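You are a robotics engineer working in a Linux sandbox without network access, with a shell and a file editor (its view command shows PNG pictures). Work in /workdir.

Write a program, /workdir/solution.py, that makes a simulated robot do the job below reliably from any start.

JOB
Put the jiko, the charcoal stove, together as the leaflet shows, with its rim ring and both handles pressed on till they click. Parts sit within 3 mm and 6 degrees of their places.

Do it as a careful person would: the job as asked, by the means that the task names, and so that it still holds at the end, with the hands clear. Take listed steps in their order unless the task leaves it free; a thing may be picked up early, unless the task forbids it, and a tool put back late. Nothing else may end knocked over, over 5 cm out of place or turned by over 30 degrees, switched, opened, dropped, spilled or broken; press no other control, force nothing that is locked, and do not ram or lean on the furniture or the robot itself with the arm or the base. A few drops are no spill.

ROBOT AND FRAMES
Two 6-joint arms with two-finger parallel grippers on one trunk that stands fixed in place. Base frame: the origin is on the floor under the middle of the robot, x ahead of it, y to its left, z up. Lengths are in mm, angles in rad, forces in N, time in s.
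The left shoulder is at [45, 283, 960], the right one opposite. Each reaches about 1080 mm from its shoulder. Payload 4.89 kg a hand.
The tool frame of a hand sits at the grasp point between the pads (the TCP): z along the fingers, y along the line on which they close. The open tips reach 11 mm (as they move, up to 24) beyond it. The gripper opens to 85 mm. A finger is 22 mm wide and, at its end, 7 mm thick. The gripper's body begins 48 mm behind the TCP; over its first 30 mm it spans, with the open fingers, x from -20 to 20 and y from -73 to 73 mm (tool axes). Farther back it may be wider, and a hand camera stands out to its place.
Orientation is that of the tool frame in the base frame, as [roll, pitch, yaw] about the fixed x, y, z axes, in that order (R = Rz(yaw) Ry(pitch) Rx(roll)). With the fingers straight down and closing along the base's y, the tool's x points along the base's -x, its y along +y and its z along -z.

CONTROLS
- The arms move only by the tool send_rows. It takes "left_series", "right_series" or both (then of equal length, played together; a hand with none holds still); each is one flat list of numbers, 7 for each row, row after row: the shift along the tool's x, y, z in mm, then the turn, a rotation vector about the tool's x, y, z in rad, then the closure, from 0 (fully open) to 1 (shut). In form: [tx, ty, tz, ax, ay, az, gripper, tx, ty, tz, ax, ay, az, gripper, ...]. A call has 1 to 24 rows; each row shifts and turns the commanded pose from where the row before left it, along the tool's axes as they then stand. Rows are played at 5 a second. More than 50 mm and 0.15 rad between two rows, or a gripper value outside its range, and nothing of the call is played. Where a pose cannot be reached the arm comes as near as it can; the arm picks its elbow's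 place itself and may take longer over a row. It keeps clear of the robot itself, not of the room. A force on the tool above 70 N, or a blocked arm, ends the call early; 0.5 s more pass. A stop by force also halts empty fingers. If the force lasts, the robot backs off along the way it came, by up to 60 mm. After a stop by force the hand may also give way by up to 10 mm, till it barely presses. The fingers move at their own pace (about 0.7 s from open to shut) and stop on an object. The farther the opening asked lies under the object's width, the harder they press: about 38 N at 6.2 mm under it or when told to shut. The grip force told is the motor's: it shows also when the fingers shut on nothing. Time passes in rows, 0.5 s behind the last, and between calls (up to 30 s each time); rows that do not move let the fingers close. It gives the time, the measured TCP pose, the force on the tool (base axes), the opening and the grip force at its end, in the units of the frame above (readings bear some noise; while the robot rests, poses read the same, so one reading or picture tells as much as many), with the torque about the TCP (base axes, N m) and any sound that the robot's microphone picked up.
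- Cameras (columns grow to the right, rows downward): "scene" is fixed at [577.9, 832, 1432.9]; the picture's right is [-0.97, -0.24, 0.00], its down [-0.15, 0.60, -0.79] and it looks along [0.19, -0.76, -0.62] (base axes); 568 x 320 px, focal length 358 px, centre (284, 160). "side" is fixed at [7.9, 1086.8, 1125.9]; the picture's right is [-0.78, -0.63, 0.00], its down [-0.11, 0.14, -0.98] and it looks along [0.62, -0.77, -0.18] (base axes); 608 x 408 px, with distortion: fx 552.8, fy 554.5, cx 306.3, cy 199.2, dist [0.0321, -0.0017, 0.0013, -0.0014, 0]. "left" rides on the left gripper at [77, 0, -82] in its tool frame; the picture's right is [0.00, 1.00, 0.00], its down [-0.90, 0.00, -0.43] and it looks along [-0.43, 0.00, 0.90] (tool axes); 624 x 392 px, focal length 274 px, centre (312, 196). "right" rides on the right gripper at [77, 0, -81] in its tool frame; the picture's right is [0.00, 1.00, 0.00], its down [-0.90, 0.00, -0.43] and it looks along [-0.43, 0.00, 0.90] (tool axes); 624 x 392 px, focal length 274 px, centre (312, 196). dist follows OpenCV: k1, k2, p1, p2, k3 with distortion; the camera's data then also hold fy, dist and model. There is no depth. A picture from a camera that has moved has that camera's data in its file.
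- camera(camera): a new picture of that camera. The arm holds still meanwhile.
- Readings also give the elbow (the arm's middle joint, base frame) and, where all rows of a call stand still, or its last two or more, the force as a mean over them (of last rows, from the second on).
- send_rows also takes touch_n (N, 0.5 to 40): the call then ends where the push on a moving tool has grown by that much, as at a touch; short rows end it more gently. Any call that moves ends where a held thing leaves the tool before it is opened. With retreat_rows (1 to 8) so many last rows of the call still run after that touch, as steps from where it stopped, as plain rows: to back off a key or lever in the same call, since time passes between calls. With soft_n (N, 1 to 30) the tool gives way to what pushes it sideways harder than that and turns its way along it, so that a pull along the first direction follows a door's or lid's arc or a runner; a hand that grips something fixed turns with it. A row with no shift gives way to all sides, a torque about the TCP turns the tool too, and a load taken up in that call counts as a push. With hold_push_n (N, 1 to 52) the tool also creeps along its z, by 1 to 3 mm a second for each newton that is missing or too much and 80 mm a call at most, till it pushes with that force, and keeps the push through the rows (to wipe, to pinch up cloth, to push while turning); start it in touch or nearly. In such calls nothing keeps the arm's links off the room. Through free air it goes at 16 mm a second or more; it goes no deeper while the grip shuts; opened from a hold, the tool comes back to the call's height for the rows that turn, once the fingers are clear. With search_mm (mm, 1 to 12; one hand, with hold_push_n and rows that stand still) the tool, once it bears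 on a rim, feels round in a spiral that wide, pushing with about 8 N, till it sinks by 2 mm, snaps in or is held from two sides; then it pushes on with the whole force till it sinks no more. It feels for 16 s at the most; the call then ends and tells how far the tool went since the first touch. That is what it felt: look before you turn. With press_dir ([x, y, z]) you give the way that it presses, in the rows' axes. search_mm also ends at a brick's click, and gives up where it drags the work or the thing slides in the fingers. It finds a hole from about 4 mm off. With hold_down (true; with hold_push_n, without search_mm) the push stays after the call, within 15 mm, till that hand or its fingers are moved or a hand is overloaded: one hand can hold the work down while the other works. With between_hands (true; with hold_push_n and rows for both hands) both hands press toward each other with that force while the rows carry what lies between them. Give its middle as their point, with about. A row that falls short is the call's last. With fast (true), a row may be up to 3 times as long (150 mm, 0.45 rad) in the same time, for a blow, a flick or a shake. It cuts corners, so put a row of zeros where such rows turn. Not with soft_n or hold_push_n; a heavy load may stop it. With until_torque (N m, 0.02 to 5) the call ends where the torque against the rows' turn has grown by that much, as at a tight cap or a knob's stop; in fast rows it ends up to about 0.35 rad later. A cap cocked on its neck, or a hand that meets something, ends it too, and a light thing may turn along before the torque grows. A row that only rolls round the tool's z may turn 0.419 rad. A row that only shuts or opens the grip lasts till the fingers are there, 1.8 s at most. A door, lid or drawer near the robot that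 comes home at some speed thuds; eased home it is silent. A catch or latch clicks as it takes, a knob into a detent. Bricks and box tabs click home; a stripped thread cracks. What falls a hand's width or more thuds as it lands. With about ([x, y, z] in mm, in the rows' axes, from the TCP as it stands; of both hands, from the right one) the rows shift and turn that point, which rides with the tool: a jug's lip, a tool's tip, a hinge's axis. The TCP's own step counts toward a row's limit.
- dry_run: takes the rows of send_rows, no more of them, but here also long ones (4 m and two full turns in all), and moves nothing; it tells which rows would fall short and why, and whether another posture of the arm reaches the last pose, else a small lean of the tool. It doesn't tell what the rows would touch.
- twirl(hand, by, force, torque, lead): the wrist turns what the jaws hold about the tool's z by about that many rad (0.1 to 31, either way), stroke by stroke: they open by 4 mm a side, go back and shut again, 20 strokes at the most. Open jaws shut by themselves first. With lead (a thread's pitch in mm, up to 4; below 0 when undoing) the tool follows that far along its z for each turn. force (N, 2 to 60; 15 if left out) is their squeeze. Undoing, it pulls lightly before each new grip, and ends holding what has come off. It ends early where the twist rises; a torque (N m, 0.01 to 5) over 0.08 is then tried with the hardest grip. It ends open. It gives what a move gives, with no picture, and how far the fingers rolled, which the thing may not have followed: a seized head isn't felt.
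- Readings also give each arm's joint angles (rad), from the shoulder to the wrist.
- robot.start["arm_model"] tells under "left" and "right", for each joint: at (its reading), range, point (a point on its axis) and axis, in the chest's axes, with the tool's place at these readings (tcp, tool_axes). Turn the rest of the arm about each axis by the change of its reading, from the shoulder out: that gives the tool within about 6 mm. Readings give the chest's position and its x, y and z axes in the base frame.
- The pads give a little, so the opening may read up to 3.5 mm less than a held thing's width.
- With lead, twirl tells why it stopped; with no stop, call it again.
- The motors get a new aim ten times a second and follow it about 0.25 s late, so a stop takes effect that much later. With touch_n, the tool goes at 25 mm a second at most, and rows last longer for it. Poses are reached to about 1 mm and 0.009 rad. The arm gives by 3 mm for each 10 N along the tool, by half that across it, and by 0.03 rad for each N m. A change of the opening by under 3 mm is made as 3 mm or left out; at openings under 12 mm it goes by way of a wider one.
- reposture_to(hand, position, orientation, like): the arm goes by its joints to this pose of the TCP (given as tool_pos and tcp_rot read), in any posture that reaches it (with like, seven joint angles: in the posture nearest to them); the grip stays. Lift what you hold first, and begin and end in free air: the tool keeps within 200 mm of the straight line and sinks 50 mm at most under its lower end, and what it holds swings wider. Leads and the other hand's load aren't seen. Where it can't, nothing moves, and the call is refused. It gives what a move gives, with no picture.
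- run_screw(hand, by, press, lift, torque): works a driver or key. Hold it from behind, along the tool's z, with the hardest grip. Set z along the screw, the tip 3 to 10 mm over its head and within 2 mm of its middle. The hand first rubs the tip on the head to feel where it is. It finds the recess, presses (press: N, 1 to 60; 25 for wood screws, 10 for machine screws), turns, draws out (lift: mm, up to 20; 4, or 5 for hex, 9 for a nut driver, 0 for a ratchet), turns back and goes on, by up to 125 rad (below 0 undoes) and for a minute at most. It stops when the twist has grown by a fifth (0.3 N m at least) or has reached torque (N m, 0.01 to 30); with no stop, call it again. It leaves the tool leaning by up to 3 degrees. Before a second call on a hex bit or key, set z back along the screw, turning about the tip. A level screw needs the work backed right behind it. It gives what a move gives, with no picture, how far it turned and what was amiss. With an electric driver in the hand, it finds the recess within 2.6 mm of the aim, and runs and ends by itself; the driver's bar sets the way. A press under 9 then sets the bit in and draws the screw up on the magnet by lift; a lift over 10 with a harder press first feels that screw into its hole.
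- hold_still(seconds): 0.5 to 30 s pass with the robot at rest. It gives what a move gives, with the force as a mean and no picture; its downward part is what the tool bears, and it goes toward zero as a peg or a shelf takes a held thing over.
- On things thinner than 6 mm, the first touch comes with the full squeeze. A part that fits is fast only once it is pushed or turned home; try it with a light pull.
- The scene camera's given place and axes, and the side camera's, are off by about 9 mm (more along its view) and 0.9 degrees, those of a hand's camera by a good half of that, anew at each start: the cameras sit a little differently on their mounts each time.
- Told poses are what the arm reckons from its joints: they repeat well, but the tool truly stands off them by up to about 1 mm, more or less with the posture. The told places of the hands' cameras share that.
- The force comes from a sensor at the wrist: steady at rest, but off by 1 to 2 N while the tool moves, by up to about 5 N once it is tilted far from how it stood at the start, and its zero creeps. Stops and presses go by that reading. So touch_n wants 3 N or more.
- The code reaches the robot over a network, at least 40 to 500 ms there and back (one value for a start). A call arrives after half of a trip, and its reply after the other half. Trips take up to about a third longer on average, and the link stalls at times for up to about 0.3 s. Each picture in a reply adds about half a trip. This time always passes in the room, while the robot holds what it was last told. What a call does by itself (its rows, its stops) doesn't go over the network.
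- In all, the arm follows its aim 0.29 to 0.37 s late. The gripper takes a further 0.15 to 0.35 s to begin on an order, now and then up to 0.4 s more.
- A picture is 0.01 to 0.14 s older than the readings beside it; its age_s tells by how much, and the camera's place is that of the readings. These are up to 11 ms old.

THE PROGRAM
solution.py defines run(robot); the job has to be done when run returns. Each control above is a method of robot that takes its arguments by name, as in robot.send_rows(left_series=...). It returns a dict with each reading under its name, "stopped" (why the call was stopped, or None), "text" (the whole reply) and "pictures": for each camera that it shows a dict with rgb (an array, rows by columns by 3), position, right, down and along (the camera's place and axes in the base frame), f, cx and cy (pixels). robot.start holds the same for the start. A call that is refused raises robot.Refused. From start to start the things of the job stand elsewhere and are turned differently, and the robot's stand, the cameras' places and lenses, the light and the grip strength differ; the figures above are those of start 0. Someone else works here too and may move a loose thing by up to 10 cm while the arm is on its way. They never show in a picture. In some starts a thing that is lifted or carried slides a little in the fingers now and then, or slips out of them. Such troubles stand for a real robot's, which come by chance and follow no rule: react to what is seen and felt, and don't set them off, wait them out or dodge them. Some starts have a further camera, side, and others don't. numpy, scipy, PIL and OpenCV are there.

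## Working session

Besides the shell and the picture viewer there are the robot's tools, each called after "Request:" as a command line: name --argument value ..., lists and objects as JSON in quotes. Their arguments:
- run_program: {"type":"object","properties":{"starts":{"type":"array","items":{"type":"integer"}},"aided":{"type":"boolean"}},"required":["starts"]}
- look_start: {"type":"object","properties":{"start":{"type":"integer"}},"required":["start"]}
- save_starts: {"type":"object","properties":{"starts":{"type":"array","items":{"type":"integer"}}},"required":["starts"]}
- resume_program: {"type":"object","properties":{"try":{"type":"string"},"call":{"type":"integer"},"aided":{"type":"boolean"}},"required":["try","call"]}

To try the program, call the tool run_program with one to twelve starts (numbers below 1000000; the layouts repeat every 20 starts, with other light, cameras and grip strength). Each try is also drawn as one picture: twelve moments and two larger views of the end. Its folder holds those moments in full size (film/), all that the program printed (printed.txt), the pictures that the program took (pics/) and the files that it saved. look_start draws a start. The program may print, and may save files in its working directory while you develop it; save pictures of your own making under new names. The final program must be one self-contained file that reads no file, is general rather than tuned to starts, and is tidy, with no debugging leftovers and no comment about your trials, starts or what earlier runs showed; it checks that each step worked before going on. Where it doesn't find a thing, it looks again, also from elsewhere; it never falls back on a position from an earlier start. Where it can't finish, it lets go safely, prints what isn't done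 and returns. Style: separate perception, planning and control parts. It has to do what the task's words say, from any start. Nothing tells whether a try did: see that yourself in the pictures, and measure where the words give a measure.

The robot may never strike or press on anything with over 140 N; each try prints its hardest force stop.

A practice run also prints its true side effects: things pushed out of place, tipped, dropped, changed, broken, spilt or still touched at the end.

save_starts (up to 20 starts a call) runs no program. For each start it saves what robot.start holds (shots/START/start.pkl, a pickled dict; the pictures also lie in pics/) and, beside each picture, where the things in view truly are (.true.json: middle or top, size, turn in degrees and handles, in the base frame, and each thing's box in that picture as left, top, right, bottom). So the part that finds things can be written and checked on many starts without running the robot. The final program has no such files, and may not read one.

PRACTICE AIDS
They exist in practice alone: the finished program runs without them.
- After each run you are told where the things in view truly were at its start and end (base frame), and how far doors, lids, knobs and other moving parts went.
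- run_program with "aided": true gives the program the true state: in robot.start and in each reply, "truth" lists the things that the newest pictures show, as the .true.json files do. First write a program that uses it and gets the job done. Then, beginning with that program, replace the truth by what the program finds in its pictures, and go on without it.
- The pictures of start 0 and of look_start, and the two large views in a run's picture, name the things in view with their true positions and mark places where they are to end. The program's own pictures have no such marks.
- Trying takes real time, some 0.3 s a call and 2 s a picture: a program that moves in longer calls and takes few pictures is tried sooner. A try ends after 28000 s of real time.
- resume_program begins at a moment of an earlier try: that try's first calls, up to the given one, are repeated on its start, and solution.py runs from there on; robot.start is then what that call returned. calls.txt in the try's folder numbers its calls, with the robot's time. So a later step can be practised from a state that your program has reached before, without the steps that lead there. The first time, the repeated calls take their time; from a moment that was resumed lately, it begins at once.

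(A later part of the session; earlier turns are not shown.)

```bash
cd /workdir; cat src/45_world.py src/60_control.py dev/wrap.py
```

```text
class World:
    """What is believed about the table and the things on it, and how pictures change that belief."""

    def __init__(self, arms):
        self.arms, self.things, self.body = arms, [], None
        self.table = 760.0  # the height of a usual table, till the body shows the true one
        self.top = Prism([rectangle(450, 1100, -750, 750)], -1, 0)  # its outline
        self.far = 1000.0  # things that are no part of the job may stand beyond this x

    def other(self, arm):
        return self.arms[arm is self.arms[0]]

    def besides(self, *things):
        return [thing for thing in self.things if thing not in things]

    def loose(self, kind):
        return [thing for thing in self.things if thing.kind is kind and thing.seat is None]

    def seated(self):
        return [thing for thing in self.things if thing.seat is not None]

    def occupant(self, seat):
        return next((thing for thing in self.things if thing.seat is seat), None)

    def error(self, thing):
        """How far (mm, degrees) a part is from its place on the stove."""
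        return thing.seat.error(inv(self.body.pose) @ thing.pose)

    def margin(self, points):
        """How far inside the table's outline the points are."""
        return -self.top.outline_distance(np.reshape(points, (-1, 3))[:, :2])

    def area(self, near=None, reach=150.0):
        """Where things may lie: on the table, this side of the far limit and, if asked, near a point."""
        low, high = self.top.low[:2], np.array([self.far - 10, self.top.high[1]])
        if near is not None:
            near = np.clip(near[:2], low, high)
            low, high = np.maximum(low, near - reach), np.minimum(high, near + reach)
        window = np.float32(rectangle(low[0], high[0], low[1], high[1]))
        return cv2.intersectConvexConvex(np.float32(self.top.a), window)[1][:, 0].astype(float)

    def floors(self):
        """The heights at which a part may lie: on the table or on a board."""
        return self.table + np.array([1, BOARD_THICKNESS])

    def move(self, thing, place):
        """Puts a thing at this pose. The body stays level on the table and takes along all that is on it."""
        if thing is self.body:
            place = shift(*place[:2, 3], self.table) @ turn(Z, bearing(place[:3, 0]))
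            for part in self.seated():
                part.pose = place @ inv(thing.pose) @ part.pose
        thing.pose = place
        for arm in self.arms:
            if arm.load is thing:
                arm.grip.tool = inv(place) @ arm.pose

    def read_scene(self, pictures):
        """From the first pictures: the table, where the cameras sit on the hands, and the things."""
        for arm in self.arms:
            arm.table_colour = table_colour([picture for picture in pictures if picture.arm is arm], self.table)
        shake = spread(3, 0.3)
        search = Search(pictures, [], self.table - 60)
        self.add(search, search.find(BODY, self.area(), self.table + np.arange(-50, 51, 25), shake=shake))
        if not self.things:
            return
        self.body = self.things[0]
        self.calibrate(pictures)
        self.top = Prism([Search(pictures, [], self.table).table_top()], -1, 0)
        search = Search(pictures, self.things, self.table, self.top)
        self.far = max(self.far, self.body.pose[0, 3] + 120)
        for kind in (LINER, GRATE, RING):
            self.add(search, search.find(kind, self.area(), [self.table + 5], shake=shake))
        self.add(search, search.boards(shake))
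        self.calibrate(pictures)
        self.look_for((PAN, REST, HANDLE), pictures)

    def add(self, search, found):
        things = [thing for _, _, thing in found]
        self.things += things
        search.pass_over(things)

    def calibrate(self, pictures):
        fit({thing: spread(8, 2) for thing in self.things}, pictures, [], (10, 7, 5, 3, 2, 1.5), mounts=self.arms)
        self.table = self.body.pose[2, 3]
        self.move(self.body, self.body.pose)

    def look_for(self, kinds, pictures, near=None, reach=150.0):
        """Adds the parts of these kinds that are missing, where the pictures show them."""
        search = Search(pictures, self.things, self.table, self.top)
        for kind in kinds:
            missing = sum(seat.kind is kind for seat in SEATS) - sum(thing.kind is kind for thing in self.things)
            stands = [[board.pose @ place] for board in self.things for held, place in board.kind.stands if held is kind]
            self.add(search, search.find(kind, self.area(near, reach), self.floors(), missing, stands) if missing else [])

    def locate(self, thing, pictures):
        """Measures a loose part anew, weighing the other ways in which it might lie. Tells whether it was seen."""
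        search = Search(pictures, self.besides(thing), self.table)
        doubt = spread(4, 6)
        tries = [search.identify(thing.kind, [thing.pose], doubt)]
        if max(tries, key=first)[1] < SURE:
            tries += search.find(thing.kind, self.area(thing.middle), self.floors())
        return self.accept(thing, tries)

    def locate_body(self, pictures):
        """Searches for the body, with all that is on it, round its last place. Tells whether it was seen."""
        stove = [self.body, *self.seated()]
        shape = Shape(*[solid.moved(inv(self.body.pose) @ thing.pose) for thing in stove for solid in thing.kind.shape.solids])
        kind = Kind("stove", shape, [UPRIGHT], turns=BODY.turns, twins=BODY.twins, tilt=BODY.tilt)
        search = Search(pictures, self.besides(*stove), self.table)
        return self.accept(self.body, search.find(kind, self.area(self.body.middle), [self.table], guesses=[[self.body.pose]]))

    def accept(self, thing, tries):
        _, share, best = max(tries, key=first, default=(0, 0, None))
        if share > RECOGNISED:
            self.move(thing, best.pose)
        return share > RECOGNISED

    def doubt(self, thing):
        """How a thing may have moved unseen: the body along the table, a part between the pads or along its socket."""
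        if thing is self.body:
            return spread((2, 2, 0.7), (0.15, 0.15, 1.5))
        for arm in self.arms:
            if arm.load is thing:
                return spread((2.5, 0.8, 2.5), (1.5, 5, 1.5), pose(-thing.kind.shape.middle) @ arm.grip.tool)
        if thing.seat is not None and thing.seat.play is not None:
            return spread(0.6 + 3 * np.abs(thing.seat.way), thing.seat.play)
        return spread(2.5, 3)

    def track(self, thing, pictures):
        """Follows a thing from where it was believed to be. Tells whether it was seen."""
        search = Search(pictures, self.besides(thing), self.table)
        doubt, shake = self.doubt(thing), spread(1, 0.15)
        tries = [search.judge(thing.kind, thing.pose, doubt, shake)]
        if tries[0][1] < SURE:
            tries.append(search.judge(thing.kind, search.polish(thing.kind, thing.pose, 3 * doubt), doubt, shake))
        return self.accept(thing, tries)

    def refine(self, things, pictures):
        """Measures things finely against each other, as the hand that took the first picture has to meet them."""
        copies = {Thing(thing.kind, thing.pose): self.doubt(thing) for thing in things}
        shake = {**dict.fromkeys(pictures, spread(1.2, 0.2)), pictures[0]: spread(0.1, 0.03)}
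        fit(copies, pictures, self.besides(*things), (4, 2.5, 2, 1.5), shake)
        for thing, measured in zip(things, copies):
            self.move(thing, measured.pose)


# =====================================================================================
# Control: the only part that talks to the robot
# =====================================================================================

class Driver:
    """Plays tool paths, works the grippers and keeps the arms' readings up to date."""

    def __init__(self, robot):
        self.robot = robot
        self.arms = [Arm("left"), Arm("right")]
        self.clicks = 0
        self.read(robot.start)
        for arm in self.arms:
            arm.closure = float(np.clip(1 - arm.width / FULL_OPENING, 0, 1))
            photo = self.photo(arm)
            arm.mount = inv(arm.pose) @ frame(photo["position"], photo["along"], photo["right"])

    def read(self, reply):
        for arm in self.arms:
            arm.pose = pose(reply[f"{arm.side}_tool_pos"],
                            Rotation.from_euler("xyz", reply[f"{arm.side}_tcp_rot"]).as_matrix())
            arm.width = float(np.clip(reply[f"{arm.side}_width"], 0, FULL_OPENING))
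            arm.force = np.array(reply[f"{arm.side}_force"], float)
            if arm.load is not None:
                arm.load.pose = arm.pose @ arm.hold
        self.clicks += any(word in str(reply.get("heard", "")) for word in ("snap", "click"))

    def photo(self, arm):
        return self.robot.camera(camera=arm.side)["pictures"][arm.side]

    def play(self, paths, **options):
        """Runs each arm through its tool poses, one a row. Returns why it stopped early, or None."""
        count = max(map(len, paths.values()))
        rows = {}
        for arm, poses in paths.items():
            poses = [arm.pose, *poses, *[poses[-1]] * (count - len(poses))]
            rows[arm] = [[*untwist(inv(a) @ b), arm.closure] for a, b in zip(poses, poses[1:])]
        for begin in range(0, count, 24):
            series = {f"{arm.side}_series": [float(v) for row in rows[arm][begin:begin + 24] for v in row] for arm in rows}
            try:
                reply = self.robot.send_rows(**series, **options)
            except self.robot.Refused as refusal:
                raise Setback(f"a move was refused: {refusal}") from None
            self.read(reply)
            for arm in self.arms:
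                if arm.load is not None and not arm.grip.is_filled(arm.width):
                    raise Setback(f"the {arm.load.kind.name} left the {arm.side} hand")
            if reply["stopped"]:
                return reply["stopped"]
        return None

    def set_openings(self, widths):
        """Opens or shuts the hands, given by arm, and waits for the fingers."""
        closures = {arm: float(np.clip(1 - width / FULL_OPENING, 0, 1)) for arm, width in widths.items()}
        changed = [arm for arm in closures if abs(closures[arm] - arm.closure) > 0.01]
        for arm in changed:
            arm.closure = closures[arm]
        if changed:
            self.play({arm: [arm.pose] * 4 for arm in changed})

    def slide(self, goals, step=10.0, **options):
        """Moves straight to the goals, at most `step` mm a row. Returns why it stopped early, or None."""
        gaps = np.array([gap(arm.pose, goal) for arm, goal in goals.items()])
        count = int(max(gaps[:, 0].max() / step, gaps[:, 1].max() / min(step / 2, 6))) + 1
        paths = {arm: [blend(arm.pose, goal, min(i + 1, count) / count) for i in range(count + 1)] for arm, goal in goals.items()}
        return self.play(paths, **options)

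    def settle(self, arm, goal, point=(0, 0, 0), touch=6.0):
        """Moves straight to a goal close by, then takes up what a point of the tool's frame is still off."""
        stopped = self.slide({arm: goal}, touch_n=touch) if gap(arm.pose, goal)[1] > 0.6 else None
        for _ in range(3):
            miss = apply(goal, point) - apply(arm.pose, point)
            if stopped or np.linalg.norm(miss) < 0.35:
                break
            stopped = self.slide({arm: pose(miss) @ arm.pose}, touch_n=touch)
        if stopped:
            raise Setback(f"the {arm.side} hand met something: {stopped}")

    def follow(self, arm, path):
        """Runs through a path in free air and comes to rest at its end."""
        stopped = self.play({arm: [*path, path[-1]]})
        if not stopped and gap(arm.pose, path[-1])[0] > 2.5:
            stopped = self.slide({arm: path[-1]})
        if stopped:
            raise Setback(f"the {arm.side} arm was stopped on its way: {stopped}")

    def push(self, arm, way, force, **options):
        """Creeps along a direction till the tool pushes with this force."""
        self.play({arm: [arm.pose] * 2}, hold_push_n=force, press_dir=[float(v) for v in arm.pose[:3, :3].T @ way], **options)

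    def press(self, arms, way, most):
        """Pushes along a direction, a little harder at a time, till it clicks or each hand gives `most` N; then lets up."""
        clicks, free = self.clicks, {arm: arm.force for arm in arms}

        def pushes():
            return {arm: (free[arm] - arm.force) @ way for arm in arms}

        for _ in range(14):
            going = [arm for arm, push in pushes().items() if push < most]
            if self.clicks > clicks or not going or self.slide({arm: pose(2.5 * way) @ arm.pose for arm in going}):
                break
        self.slide({arm: pose(-way * (max(push, 0) / STIFFNESS + 1.5)) @ arm.pose for arm, push in pushes().items()})
        return self.clicks > clicks




# ---- development wrapper
import pickle,time,glob,os,traceback
np.set_printoptions(precision=1,suppress=True,linewidth=200)
ALLK=[BODY,PAN,LINER,GRATE,RING,REST,HANDLE,*BOARDS]
NAMES=dict(zip(ALLK,['jiko body','ash pan','clay liner','iron grate','rim ring','pot rest','wooden handle','liner board','rim board']))
MID={BODY:(0,6.9,59),PAN:(0,51.5,19),HANDLE:(0,0,-21)}
D=type('D',(),dict(t=0.,calls=0,truth=[],pics=[],log=[],job=None,depth=0,seen={},step=0))
def say(*a): print(f'[{D.calls:3d} {D.t:5.0f}s cpu{time.process_time():4.0f}]',*a,flush=True)
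def terr(th):
    n=NAMES.get(th.kind); c=apply(th.pose,np.array(MID.get(th.kind,th.kind.shape.middle))); ts=[t for t in D.truth if t['name']==n]
    if not ts: return f'at {c}'
    t=min(ts,key=lambda t:np.linalg.norm(c-t['centre']))
    return f"err {c-t['centre']} yaw {0 if th.kind.is_round else wrap(bearing(th.pose[:3,0])-t['yaw']):.0f} tilt {angle_between(th.pose[:3,2],Z):.0f}/{t['tilt']}"
def snapshot(w):
    return dict(things=[(ALLK.index(t.kind),t.pose,None if t.seat is None else SEATS.index(t.seat),t.clicked) for t in w.things],table=w.table,top=w.top.a,far=w.far,
        arms=[dict(pose=a.pose,width=a.width,closure=a.closure,mount=a.mount,table_colour=a.table_colour,load=w.things.index(a.load) if a.load in w.things else None,grip=dict(vars(a.grip)) if a.grip else None) for a in w.arms])
def restore(w,s):
    w.things=[]
    for k,p,seat,c in s['things']:
        t=Thing(ALLK[k],p); t.seat=None if seat is None else SEATS[seat]; t.clicked=c; w.things.append(t)
    w.body=next((t for t in w.things if t.kind is BODY),None); w.table=s['table']; w.top=Prism([s['top']],-1,0); w.far=s['far']
    for a,d in zip(w.arms,s['arms']):
        vars(a).update(d); a.load=None if d['load'] is None else w.things[d['load']]
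        if d['grip']: a.grip=Grip.__new__(Grip); vars(a.grip).update(d['grip'])
class Spy:
    def __init__(s,r): s.r=r; s.start=r.start; s.Refused=r.Refused
    def __getattr__(s,name):
        def f(**k):
            D.calls+=1; r=getattr(s.r,name)(**k); D.t=r.get('t',D.t)
            if name=='camera':
                D.truth=list({(t['name'],tuple(t['centre'])):t for t in [u for u in D.truth if D.seen.get(id(u),-9)>=D.calls-2]+list(r.get('truth',[]))}.values())
                for t in r.get('truth',[]): D.seen[id(t)]=D.calls
                D.npic=getattr(D,'npic',0)+1
            elif r.get('stopped') or r.get('heard'):
                h=[h for h in('left','right') if h+'_series' in k]
                say('      ',str(r.get('stopped')).replace('the force on the tool changed by as much as was asked; the commanded pose now lies on the row','TOUCH').split("'s line")[0][:160],'| heard',r.get('heard'),*[f"{x[0]} {np.array(r[x+'_tool_pos'])} F{np.array(r[x+'_force'])} w{r[x+'_width']}" for x in h])
            return r
        return f
_pi=Picture.__init__
def _init(s,photo,arm,arms):
    _pi(s,photo,arm,arms); s.id=len(D.pics)
    D.pics.append(dict(n=D.npic,call=D.calls,side=arm.side,arms=[(a.pose,a.width) for a in arms],cam={k:v for k,v in photo.items() if k!='rgb'},truth=D.truth))
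Picture.__init__=_init
_acc=World.accept
def _accept(s,thing,tries):
    old=thing.pose; r=_acc(s,thing,tries); g=gap(old@pose(thing.kind.shape.middle),thing.pose@pose(thing.kind.shape.middle))
    say(f'    see {thing.kind.name:10s}',' '.join(f'{a:.0f}/{b:.2f}' for a,b,_ in tries),f'moved {g[0]:.1f}mm {g[1]:.1f}d',terr(thing)); return r
World.accept=_accept
_add=World.add
def _add2(s,search,found):
    for a,b,t in found: say(f'    found {t.kind.name:10s} {a:.0f}/{b:.2f}',terr(t))
    _add(s,search,found)
World.add=_add2
def logged(name):
    f=getattr(World,name)
    def g(s,*a):
        def enc(x):
            if isinstance(x,Picture): return ('pic',x.id)
            if isinstance(x,Thing): return ('thing',s.things.index(x))
            if isinstance(x,Kind): return ('kind',ALLK.index(x))
            if isinstance(x,(list,tuple)): return [enc(y) for y in x]
            return x
        D.log.append(dict(name=name,call=D.calls,args=enc(a),state=snapshot(s)))
        old=[t.pose for t in a[0]] if name=='refine' else 0
        r=f(s,*a)
        if name=='refine':
            for t,o in zip(a[0],old):
                m=pose(t.kind.shape.middle); g=gap(o@m,t.pose@m); say(f'    fine {t.kind.name:9s} moved {g[0]:.1f}mm {g[1]:.1f}d',terr(t),'SEAT %.1fmm %.1fd'%s.error(t) if t.seat else '')
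        return r
    setattr(World,name,g)
for _n in 'read_scene look_for locate locate_body track refine'.split(): logged(_n)
def desc(arm,T): return f"{arm.side[0]} {T[:3,3]} lean {angle_between(T[:3,2],-Z):.0f} slack {arm.slack(T)[0]:.2f}"
def save(): pickle.dump(dict(pics=D.pics,log=D.log),open('log.pkl','wb'))
def keep(job): pickle.dump(dict(snapshot(job.world),t=D.t,step=D.step,surveys=1),open(f'state_{D.calls}.pkl','wb')); save()
def traced(cls,name,before=None,after=None):
    f=getattr(cls,name)
    def g(s,*a,**k):
        say(f'  {name}',before(s,*a) if before else '')
        try: r=f(s,*a,**k)
        except Setback as e:
            if not hasattr(e,'told'): e.told=1; say('  SETBACK',e)
            raise
        if after: after(s,r,*a)
        return r
    setattr(cls,name,g)
traced(Job,'close_in',lambda s,t,h,*a:t.kind.name+' '+' | '.join(f'w{g.width:.0f} pt{g.point} '+desc(a,t.pose@g.tool) for a,g in h.items()),lambda s,r,t,h,*a:say('    widths',[a.width for a in h],[np.round(untwist(inv(t.pose@g.tool)@a.pose)[:3],1) for a,g in h.items()]))
traced(Job,'insert',lambda s,f:(keep(s),setattr(D,'fit',f),desc(f.arm,f.tool(0)))[2])
traced(Job,'aim',None,lambda s,r,f:say('    aimed',f.arm.pose[:3,3],'remaining %.1f'%f.remaining))
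traced(Driver,'push',lambda s,a,w,f:f'{f} remaining {D.fit.remaining:.1f}',lambda s,r,a,*k:say(f'    pushed: remaining {D.fit.remaining:.1f}',a.pose[:3,3],a.force))
traced(Job,'hand_over',lambda s,*a:keep(s) or ''); traced(Job,'press_home'); traced(Job,'check'); traced(Job,'set_down'); traced(Job,'find_body'); traced(Job,'survey')
traced(Job,'let_go',lambda s,h:' '.join(f'{a.side[0]} {a.pose[:3,3]} F{a.force} w{a.width}'+(f' remaining {D.fit.remaining:.1f}' if hasattr(D,'fit') and D.fit.arm is a and a.load and a.load.kind is D.fit.seat.kind else '') for a in h))
traced(Job,'fill',lambda s,seat:(setattr(D,'step',SEATS.index(seat)),keep(s),f'======== {seat.kind.name} {SEATS.index(seat)}')[2])
traced(Job,'stand_body',lambda s:(setattr(D,'step',-1),keep(s),'========')[2]); traced(Job,'read_scene')
traced(Driver,'press',None,lambda s,r,*a:say('    clicked',r))
_run=Job.run
def run(robot):
    D.t=robot.start.get('t',0); state=None
    if D.t>1:
        for f in sorted(glob.glob('/workdir/runs/*/state_*.pkl')):
            s=pickle.load(open(f,'rb'))
            if abs(s['t']-D.t)<6 and all(np.linalg.norm(d['pose'][:3,3]-robot.start[h+'_tool_pos'])<1 for d,h in zip(s['arms'],('left','right'))): state=s; print('resumed from',f)
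    D.job=job=Job(Spy(robot))
    if state:
        restore(job.world,state); job.read_scene=lambda:None; next(job.surveys)
        if state['step']>=0: job.stand_body=lambda:None
        fill=job.fill; job.fill=lambda seat:fill(seat) if SEATS.index(seat)>=state['step'] else None
    try: job.run()
    except Exception: traceback.print_exc(); print(traceback.format_exc())
    save(); import resource; say('END rss',resource.getrusage(0).ru_maxrss//1024)
```

```bash
cd /workdir; cat src/50_planning.py
```

```text
# =====================================================================================
# Planning: free paths, viewpoints, grips and hand-overs
# =====================================================================================

class Obstacles:
    """What one arm has to keep clear of: the table, the far side of the work area, things and the other arm.

    partner: the poses of the other arm's tool, if not the one that it has now.
    """

    def __init__(self, world, arm, without=(), partner=None):
        self.world, self.arm, self.table, self.far = world, arm, world.table, world.far
        other = world.other(arm)
        things = [(thing.kind.shape, thing.pose) for thing in world.besides(arm.load, *without)]
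        limbs = [placed for tool in ([other.pose] if partner is None else partner) for placed in other.shapes(tool)]
        loads = [(other.load.kind.shape, tool @ other.hold) for tool in partner or () if other.load is not None]
        self.opaque = things + limbs
        self.placed = [(shape, inv(place), extra) for group, extra in ((things, 0.0), (limbs, 6.0), (loads, 0.0)) for shape, place in group]
        self.centres = np.array([apply(place, shape.middle) for shape, place in things + limbs + loads])
        self.radii = np.array([shape.radius for shape, _, _ in self.placed])

    def distance(self, points, far=24.0):
        flat = points.reshape(-1, 3)
        height = flat[:, 2] - self.table
        d = np.minimum(np.minimum(height, np.maximum(self.far - flat[:, 0], height - 300)), far)
        for i, near in within(self.centres, self.radii + far, flat):
            shape, back, extra = self.placed[i]
            d[near] = np.minimum(d[near], shape.distance(apply(back, flat[near]), far + extra) - extra)
        return d.reshape(points.shape[:-1])

    def clearance(self, poses, width=None, carried=None, every=1):
        """For each tool pose, the smallest gap left by the hand, the carried points and the links.

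        With `every` above one, only so many of the points are tried: a quick upper bound.
        """
        poses = np.reshape(poses, (-1, 4, 4))
        points = hand_points(round(self.arm.width if width is None else width))
        if carried is not None:
            points = np.concatenate([points, carried])
        centres, radii = self.arm.balls(poses)
        return np.minimum(self.distance(apply_each(poses, points[::every])).min(axis=1),
                          (self.distance(centres, radii.max() + 34.0) - radii - 10).min(axis=1))


def arms_apart(world, arm, poses, partner=None, width=None):
    """The smallest gap between the arm at these tool poses and the other arm."""
    obstacles = Obstacles(world, arm, world.things, partner)
    obstacles.table = -np.inf
    return obstacles.clearance(poses, width, carried_points(arm)).min()


def carried_points(arm):
    return None if arm.load is None else apply(arm.hold, arm.load.kind.shape.skin(8)[0])


def leg_length(a, b):
    """A length (mm) for a move between two sets of arm coordinates; a radian counts as 250 mm."""
    return np.hypot(np.linalg.norm(b[..., :3] - a[..., :3], axis=-1), 250 * np.linalg.norm(b[..., 3:] - a[..., 3:], axis=-1))


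def leg_rows(arm, a, b, step):
    """The tool poses, one a row, of a leg that starts and ends gently."""
    for count in itertools.count(max(1, int(leg_length(a, b) / step))):
        pace = np.minimum(np.minimum(np.arange(count), np.arange(count)[::-1]) * 0.35 + 0.3, 1)
        poses = arm.tool_poses(a + np.outer(np.r_[0, np.cumsum(pace)] / pace.sum(), b - a))
        if (np.array([gap(p, q) for p, q in zip(poses, poses[1:])]) <= (step, step / 6)).all():
            return list(poses[1:])


def plan_route(obstacles, goal, margin=14.0):
    """A free path of the arm from where it is to the goal, as tool poses, or None."""
    arm = obstacles.arm
    carried = carried_points(arm)
    start, end = arm.coordinates([arm.pose, goal])
    room = obstacles.clearance([arm.pose, goal], carried=carried) - 1.5
    least_slack = min(arm.slack([arm.pose, goal]).min(), 0) - 0.04

    def over_table(poses):
        return obstacles.world.margin(apply_each(np.array(poses), carried).mean(axis=1)).min()

    def free(a, b):
        line = np.linspace(a, b, int(leg_length(a, b) / 16) + 2)
        poses = arm.tool_poses(line)
        if arm.slack(poses).min() < least_slack:
            return False
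        if carried is not None and over_table(poses) < min(over_table([arm.pose, goal]), 80) - 30:
            return False
        needed = np.minimum(np.minimum(room[0] + 0.1 * leg_length(line, start), room[1] + 0.1 * leg_length(line, end)), margin)
        return all((obstacles.clearance(poses, carried=carried, every=every) >= needed).all() for every in (12, 1))

    def lifted(point, height, back):
        inward = unit((arm.SHOULDER * arm.mirror.diagonal()[:3] - point[:3]) * [1, 1, 0])
        return np.r_[point[:3] + back * inward + max(0.0, height - point[2]) * Z, point[3:]]

    def detours():
        yield []
        for height, back in itertools.product(obstacles.table + np.array([130, 190, 250, 310, 380]), (0, 70)):
            a, b = lifted(start, height, back), lifted(end, height, back)
            yield from ([a], [b], [a, b])
        dice = np.random.default_rng(0)
        for _ in range(120):
            height = obstacles.table + dice.uniform(200, 420)
            a, b = lifted(start, height, dice.uniform(0, 120)), lifted(end, height, dice.uniform(0, 120))
            middle = a + dice.uniform(0, 1, 6) * (b - a) + np.r_[dice.normal(0, (70, 110, 30)), dice.normal(0, 0.2, 3)]
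            yield [a, middle, b][dice.integers(2):2 + dice.integers(2)]

    for vias in detours():
        legs = [(a, b) for a, b in zip([start, *vias], [*vias, end]) if leg_length(a, b) > 0.01]
        if all(free(a, b) for a, b in legs):
            return [p for a, b in legs for p in leg_rows(arm, a, b, 46 if arm.load is None else 32)] or [goal]
    return None


def plan_view(world, arm, targets, distance, earlier=(), elevations=(80, 60, 42), side=None, partner=None):
    """A path to a pose from which the hand's camera sees the target points.

    The view differs from the `earlier` directions of view; `side`, if given, is the level
    direction along which, either way, it should look if it can. Returns None if there is none.
    """
    obstacles = Obstacles(world, arm, partner=partner)
    centre = targets.mean(axis=0)
    aim = turn(X, -9) @ inv(arm.mount)  # puts the target above the fingers in the picture
    choices = list(itertools.product((1.0, 1.3), elevations, range(0, 360, 20), range(0, 360, 45)))
    directions = np.array([-heading(azimuth) * np.cos(np.radians(up)) - Z * np.sin(np.radians(up))
                           for _, up, azimuth, _ in choices])
    poses = np.array([frame(centre - along * distance * scale, along, heading(azimuth + 90)) @ turn(Z, roll) @ aim
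                      for (scale, _, azimuth, roll), along in zip(choices, directions)])
    cost = leg_length(arm.coordinates(poses), arm.coordinates(arm.pose)) + 800 * np.array([c[0] for c in choices])
    for along in earlier:
        cost += 25 * np.maximum(0, 55 - np.degrees(np.arccos(np.clip(directions @ along, -1, 1))))
    if side is not None:
        cost -= 900 * np.abs(directions @ side)
    order = np.argsort(cost)
    order = order[arm.slack(poses[order]) > 0.03]
    batches = (order[begin:begin + 30] for begin in range(0, len(order), 30))
    found = []
    for i in (i for batch in batches for i in batch[obstacles.clearance(poses[batch], every=12) > 18]):
        if found and (cost[i] > min(found)[0] and len(found) >= 6 or len(found) >= 100):
            break
        if obstacles.clearance(poses[i])[0] > 18:
            eye = (poses[i] @ arm.mount)[:3, 3]
            seen = unblocked(obstacles.opaque, eye, targets, 12.0).mean()
            found.append((cost[i] + 2500 * (1 - seen), i))
    for _, i in sorted(found)[:4]:
        path = plan_route(obstacles, poses[i])
        if path:
            return path
    return None


def survey_poses(arm, seed):
    """Tool poses from which one hand's camera sees its half of the table from all sides; a seed varies them."""
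    poses, dice = [], np.random.default_rng(seed)
    for eye, target in (((600, 480), (790, 430)), ((740, 720), (790, 330)), ((890, 430), (720, 350)),
                        ((800, 270), (830, -30)), ((580, 160), (850, 20)), ((700, 70), (790, 430))):
        eye, target = (np.array([x, y * arm.outward, z]) for (x, y), z in ((eye, 1150.0), (target, 760.0)))
        if seed:
            eye, target = eye + dice.uniform(-60, 60, 3) * [1, 1, 0], target + dice.uniform(-120, 120, 3) * [1, 1, 0]
        poses.append(frame(eye, target - eye, np.cross(Z, target - eye)) @ inv(arm.mount))
    return [tool for tool in poses if arm.slack(tool)[0] > 0]


def strain(arm, poses):
    """A cost for each tool pose: endless out of reach, rising with the lean and toward the ends of the ranges."""
    flat = np.reshape(poses, (-1, 4, 4))
    slack = arm.slack(flat)
    cost = np.arccos(np.clip(-flat[:, 2, 2], -1, 1)) + 6 * np.maximum(0.3 - slack, 0)
    return np.where(slack > 0.03, cost, np.inf).reshape(np.shape(poses)[:-2])


def crowding(room, least=1.2, enough=6.0):
    """A cost for the smallest of these gaps."""
    room = np.min(room)
    return 2 * max(enough - room, 0) / enough if room >= least else np.inf


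def cheapest(costs, surcharge, tries=600):
    """The least total, and its index, of an array of costs and a surcharge that is slow to work out."""
    best = np.inf, None
    for flat in np.argsort(costs, axis=None)[:tries]:
        index = np.unravel_index(flat, costs.shape)
        if costs[index] >= best[0]:
            break
        best = min(best, (costs[index] + surcharge(*index), index), key=first)
    return best


class Handling:
    """What it costs one arm to handle a thing with each of some grips.

    The costs of reach come as arrays over the grips; those of room, which take longer, for one grip at a time.
    places: the poses through which the thing is taken, from where it is gripped to where it is let go.
    """

    def __init__(self, world, arm, thing, ways, places):
        self.world, self.arm, self.thing, self.grips, self.places = world, arm, thing, ways, np.array(places)
        self.tools = np.array([grip.tool for grip in ways])
        self.obstacles = Obstacles(world, arm, [thing], partner=())
        self.taking_room = functools.cache(self.taking_room)

    def taking(self):
        poses = self.places[:, None] @ self.tools
        poses = np.concatenate([poses, poses[[0, -1]] @ shift(z=-STANDOFF)])
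        return strain(self.arm, poses).max(axis=0) + [grip.cost for grip in self.grips]

    def own_room(self, n):
        """The gap between the open hand and the thing itself."""
        grip = self.grips[n]
        points = apply_each(grip.approach(), hand_points(round(grip.opening)))
        return self.thing.kind.shape.distance(points.reshape(-1, 3)).min() if grip.width else np.inf

    def taking_room(self, n):
        grip, clearance = self.grips[n], self.obstacles.clearance
        cost = crowding(clearance(self.places @ grip.tool, grip.width))
        for place in self.places[[0, -1]][:len(self.places)]:
            cost = cost if np.isinf(cost) else max(cost, crowding(clearance(place @ grip.approach(), grip.opening)))
        return cost if np.isinf(cost) else cost + crowding(self.own_room(n))

    def seating(self, seat):
        """The costs of reach for each grip and each of the seat's poses."""
        poses = (self.world.body.pose @ seat.stations()[[0, -1], None] @ seat.poses)[:, None] @ self.tools[:, None]
        starts = self.arm.coordinates(self.places[0] @ self.tools)[:, None]
        travel = leg_length(starts, self.arm.coordinates(poses[0]).reshape(*poses.shape[1:3], 6)) / 700
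        unfit = [[0 if grip.for_seating else np.inf] for grip in self.grips]
        return strain(self.arm, np.concatenate([poses, poses[1:] @ shift(z=-STANDOFF)])).max(axis=0) + travel + unfit

    def seating_room(self, seat, n, m):
        grip, places = self.grips[n], self.world.body.pose @ seat.stations() @ seat.poses[m]
        cost = crowding(self.obstacles.clearance(places[-1] @ grip.approach(), grip.opening), 0.5)
        if np.isfinite(cost):
            cost = max(cost, crowding(self.obstacles.clearance(places @ grip.tool, grip.width), 0.5))
        blockers = [(seat.kind.shape, np.eye(4)), (fingers_shape(round(grip.width)), grip.tool)]
        return cost + 0.7 * (not unblocked(blockers, (grip.tool @ self.arm.mount)[:3, 3], seat.tip[None], 14.0)[0])

    def best_seating(self, seat, n=0):
        return cheapest(self.seating(seat)[n], functools.partial(self.seating_room, seat, n))


class Fitting:
    """The way of an arm's load into its seat, to the given pose in the body's frame, by the latest measurements."""

    def __init__(self, world, arm, seat, place):
        self.world, self.arm, self.seat, self.place = world, arm, seat, place

    def tool(self, back, above=0.0):
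        """The tool's pose with the part this far before its place."""
        return self.world.body.pose @ self.seat.before(back, above) @ self.place @ self.arm.grip.tool

    def course(self):
        """The tool's poses from before the opening till it has let go and drawn back."""
        end = self.tool(self.seat.short)
        return [self.tool(self.seat.entry + 10), end, end @ shift(z=-STANDOFF)]

    @property
    def tip(self):
        return apply(self.arm.hold, self.seat.tip)

    @property
    def way(self):
        return self.world.body.pose[:3, :3] @ self.seat.way

    @property
    def remaining(self):
        return (apply(self.tool(0), self.tip) - apply(self.arm.pose, self.tip)) @ self.way


def plan_seating(world, arm, seat):
    """The pose, in the body's frame, in which the arm can seat its load as it holds it; or None."""
    index = Handling(world, arm, arm.load, [arm.grip], [arm.load.pose]).best_seating(seat)[1]
    return None if index is None else seat.poses[index]


def plan_pick(world, thing, seat):
    """An arm and a grip with which to seat the part or, failing that, to hand it over; or None."""
    handlings = [Handling(world, arm, thing, thing.kind.grips, [thing.pose]) for arm in world.arms]
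    taking = np.array([handling.taking() for handling in handlings])

    def seating_room(a, n, m):
        cost = handlings[a].taking_room(n)
        return cost if np.isinf(cost) else cost + handlings[a].seating_room(seat, n, m)

    index = cheapest(taking[..., None] + [handling.seating(seat) for handling in handlings], seating_room, 3000)[1]
    if index is not None:
        return world.arms[index[0]], thing.kind.grips[index[1]]
    order = (np.unravel_index(flat, taking.shape) for flat in np.argsort(taking, axis=None)[:np.isfinite(taking).sum()])
    free = ((world.arms[a], thing.kind.grips[n]) for a, n in order if np.isfinite(handlings[a].taking_room(n)))
    return next((choice for choice in itertools.islice(free, 40) if plan_handover(world, *choice, thing, seat)), None)


def plan_handover(world, giver, given, thing, seat):
    """Where to hold out a part that is held with the given grip, and the grip for the other hand; or None."""
    taker = world.other(giver)
    handling = Handling(world, taker, thing, [grip for grip in thing.kind.grips if grip.for_seating], [thing.pose])
    seating = handling.seating(seat)
    spread_of_hands = np.arccos(np.clip(handling.tools[:, :3, 2] @ given.tool[:3, 2], -1, 1))
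    costs = seating.min(axis=1) + [grip.cost for grip in handling.grips] + np.abs(spread_of_hands - 1.7)
    meetings = {}

    def surcharge(n):
        grip = handling.grips[n]
        points = apply_each(inv(given.tool) @ grip.approach(), hand_points(round(grip.opening))).reshape(-1, 3)
        cost = crowding(hand_shape(round(given.opening)).distance(points), 3, 10)
        if np.isfinite(cost):
            cost += crowding(handling.own_room(n))
        if np.isfinite(cost):
            cost += cheapest(seating[n], functools.partial(handling.seating_room, seat, n))[0] - seating[n].min()
        if np.isfinite(cost):
            meetings[n] = plan_meeting(world, thing, {giver: given, taker: grip})
            cost += 0 if meetings[n] is not None else np.inf
        return cost

    index = cheapest(costs, surcharge, 150)[1]
    return None if index is None else (meetings[index[0]], handling.grips[index[0]])


def plan_meeting(world, thing, hands):
    """A pose of the part, low over the table, at which both arms can hold it with their grips; or None."""
    left, right = (hands[arm].tool[:3, 2] for arm in world.arms)
    into_v = inv(frame(thing.kind.shape.middle, right - left, right + left + 1e-3))
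    spots = itertools.product(world.top.low[0] + np.array([110, 190]), range(-360, 361, 90), world.table + np.array([130, 200, 280]))
    turns = [turn(Z, yaw) @ turn(Y, pitch) @ turn(X, roll) @ frame((0, 0, 0), Y, -Z) @ into_v
             for yaw, pitch, roll in itertools.product((0, -30, 30), (0, -30, -60), (0, -20, 20))]
    places = (np.array([pose(spot) for spot in spots])[:, None] @ turns).reshape(-1, 4, 4)
    costs = sum(strain(arm, places[:, None] @ grip.approach()[[0, -1]]).max(axis=1) for arm, grip in hands.items())
    obstacles = {arm: Obstacles(world, arm, [thing], partner=()) for arm in hands}
    skin = thing.kind.shape.skin(8)[0]

    def room(i):
        for arm, grip in hands.items():
            if obstacles[arm].clearance(places[i] @ grip.approach(), grip.opening, apply(inv(grip.tool), skin)).min() < 16:
                return np.inf
        return 0 if links_apart({arm: places[i] @ grip.tool for arm, grip in hands.items()}) > 25 else np.inf

    index = cheapest(costs + (places[:, 2, 3] - world.table) / 100, room, 120)[1]
    return None if index is None else places[index]


def links_apart(tools):
    """The smallest gap between the links of the two arms with their tools at these poses."""
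    (a, radii_a), (b, radii_b) = (arm.balls(tool) for arm, tool in tools.items())
    return (cdist(a[0], b[0]) - radii_a[:, None] - radii_b).min()


def plan_hands(world, thing, ways, places, count):
    """Grips, by arm, for one hand or for two on opposite sides that follow a thing through the places; or None."""
    handlings = [Handling(world, arm, thing, ways, places) for arm in world.arms]
    costs = np.array([handling.taking() for handling in handlings])
    if count == 1:
        index = cheapest(costs, lambda a, n: handlings[a].taking_room(n))[1]
        return None if index is None else {world.arms[index[0]]: ways[index[1]]}
    points = np.array([grip.point[:2] for grip in ways])
    pairs = np.array([(n, m) for n in np.flatnonzero(np.isfinite(costs[0]))
                      for m in np.flatnonzero(np.isfinite(costs[1]) & (np.abs(points + points[n]).max(axis=1) < 1))], int).reshape(-1, 2)

    def room(i):
        n, m = pairs[i]
        cost = handlings[0].taking_room(n) + handlings[1].taking_room(m)
        for place in places if np.isfinite(cost) else ():
            apart = arms_apart(world, world.arms[0], place @ ways[n].approach()[[0, -1]], [place @ ways[m].tool], ways[n].opening)
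            cost = max(cost, crowding(apart, 8, 20))
        return cost

    index = cheapest(costs[0, pairs[:, 0]] + costs[1, pairs[:, 1]], room, 3000)[1]
    return None if index is None else {arm: ways[n] for arm, n in zip(world.arms, pairs[index])}


def plan_stand(world):
    """Where the body should stand: near the robot, its mouth toward it and room all round. None if it does."""
    body = world.body
    obstacles = Obstacles(world, world.arms[0], [body], partner=())
    obstacles.table = -np.inf
    runway = Shape(box(-45, 45, -300, -105, 4, 60)).skin(15)[0]
    points = np.concatenate([BODY_SHAPE.skin(15)[0], runway])

    def distance_cost(place):
        return (abs(place[0, 3] - world.top.low[0] - 215) + 0.4 * abs(place[1, 3])
                + 2 * max(abs(wrap(bearing(place[:3, 0]) + 90)) - 8, 0))

    def room_cost(place):
        room = obstacles.distance(apply(place, points), 60.0).min()
        return 2 * (60 - room) if room > 8 else np.inf

    places = [shift(world.top.low[0] + x, y, world.table) @ turn(Z, -90)
              for x in range(190, 320, 25) for y in range(-220, 221, 20)]
    cost, index = cheapest(np.array([distance_cost(place) for place in places]), lambda i: room_cost(places[i]))
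    return None if distance_cost(body.pose) + room_cost(body.pose) <= cost + 40 else places[index[0]]


def plan_carry(world, goal):
    """Poses that take the body to the goal, or as far toward it as one grip allows, and the two grips; or None."""
    start = world.body.pose
    obstacles = Obstacles(world, world.arms[0], [world.body], partner=())
    obstacles.table = -np.inf
    skin = BODY_SHAPE.skin(15)[0]
    rotation = wrap(bearing(goal[:3, 0]) - bearing(start[:3, 0]))
    for most, share in itertools.product((100, 65, 45, 25, 0), (1.0, 0.5)):
        degrees, move = np.clip(rotation, -most, most), share * (goal[:3, 3] - start[:3, 3])
        count = int(max(abs(degrees) / 4, np.linalg.norm(move) / 10)) + 2
        places = np.array([pose(s * move) @ start @ turn(Z, s * degrees) for s in np.linspace(0, 1, count)])
        room = obstacles.distance(apply_each(places, skin)).min(axis=1)
        if room.min() > min(room[0] - 1, 5):
            hands = plan_hands(world, world.body, BODY.grips, places[[0, count // 2, -1]], 2)
            if hands:
                return places, hands
    return None


def plan_exit(world, arm):
    """The tool pose to which a part is drawn clear of where it lay: upward, or along itself out of a socket."""
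    for seat in SEATS:
        depth = seat.depth(inv(world.body.pose) @ arm.load.pose) if seat.kind is arm.load.kind else 0
        if depth:
            return pose(world.body.pose[:3, :3] @ seat.before(depth + 15)[:3, 3]) @ arm.pose
    obstacles, carried = Obstacles(world, arm), carried_points(arm)
    exits = [np.array([pose(way * share) @ arm.pose for share in (0.1, 0.2, 0.4, 0.7, 1.0)])
             for way in (45 * Z, 45 * arm.load.pose[:3, 2], 45 * Z - 25 * arm.pose[:3, 2])]
    merits = [obstacles.clearance(poses, carried=carried).min() - 1.5 * i - 100 * (arm.slack(poses).min() < 0)
              for i, poses in enumerate(exits)]
    return exits[np.argmax(merits)][-1]


def plan_set_down(world, arm):
    """A path that takes the load to just over a free spot of the table, or None."""
    obstacles, carried = Obstacles(world, arm), carried_points(arm)
    lowest = apply(arm.pose, np.concatenate([carried, hand_points(round(arm.width))]))[:, 2].min()
    moves = np.array(list(itertools.product(range(-300, 301, 30), range(-600, 601, 30), [world.table + 25 - lowest], (0, -45, 45, -90, 90))))
    poses = np.array([pose(move[:3]) @ about(arm.load.middle, turn(Z, move[3])) @ arm.pose for move in moves])
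    margins = world.margin(apply_each(poses, carried[::len(carried) // 12])).reshape(len(poses), -1).min(axis=1)
    costs = np.where((margins > 50) & (arm.slack(poses) > 0.03), np.linalg.norm(moves[:, [0, 1, 3]], axis=1), np.inf)
    free = (poses[i] for i in np.argsort(costs)[:np.isfinite(costs).sum()] if obstacles.clearance(poses[i], carried=carried)[0] > 14)
    return next(filter(None, (plan_route(obstacles, goal, 8.0) for goal in itertools.islice(free, 0, 40, 10))), None)
```

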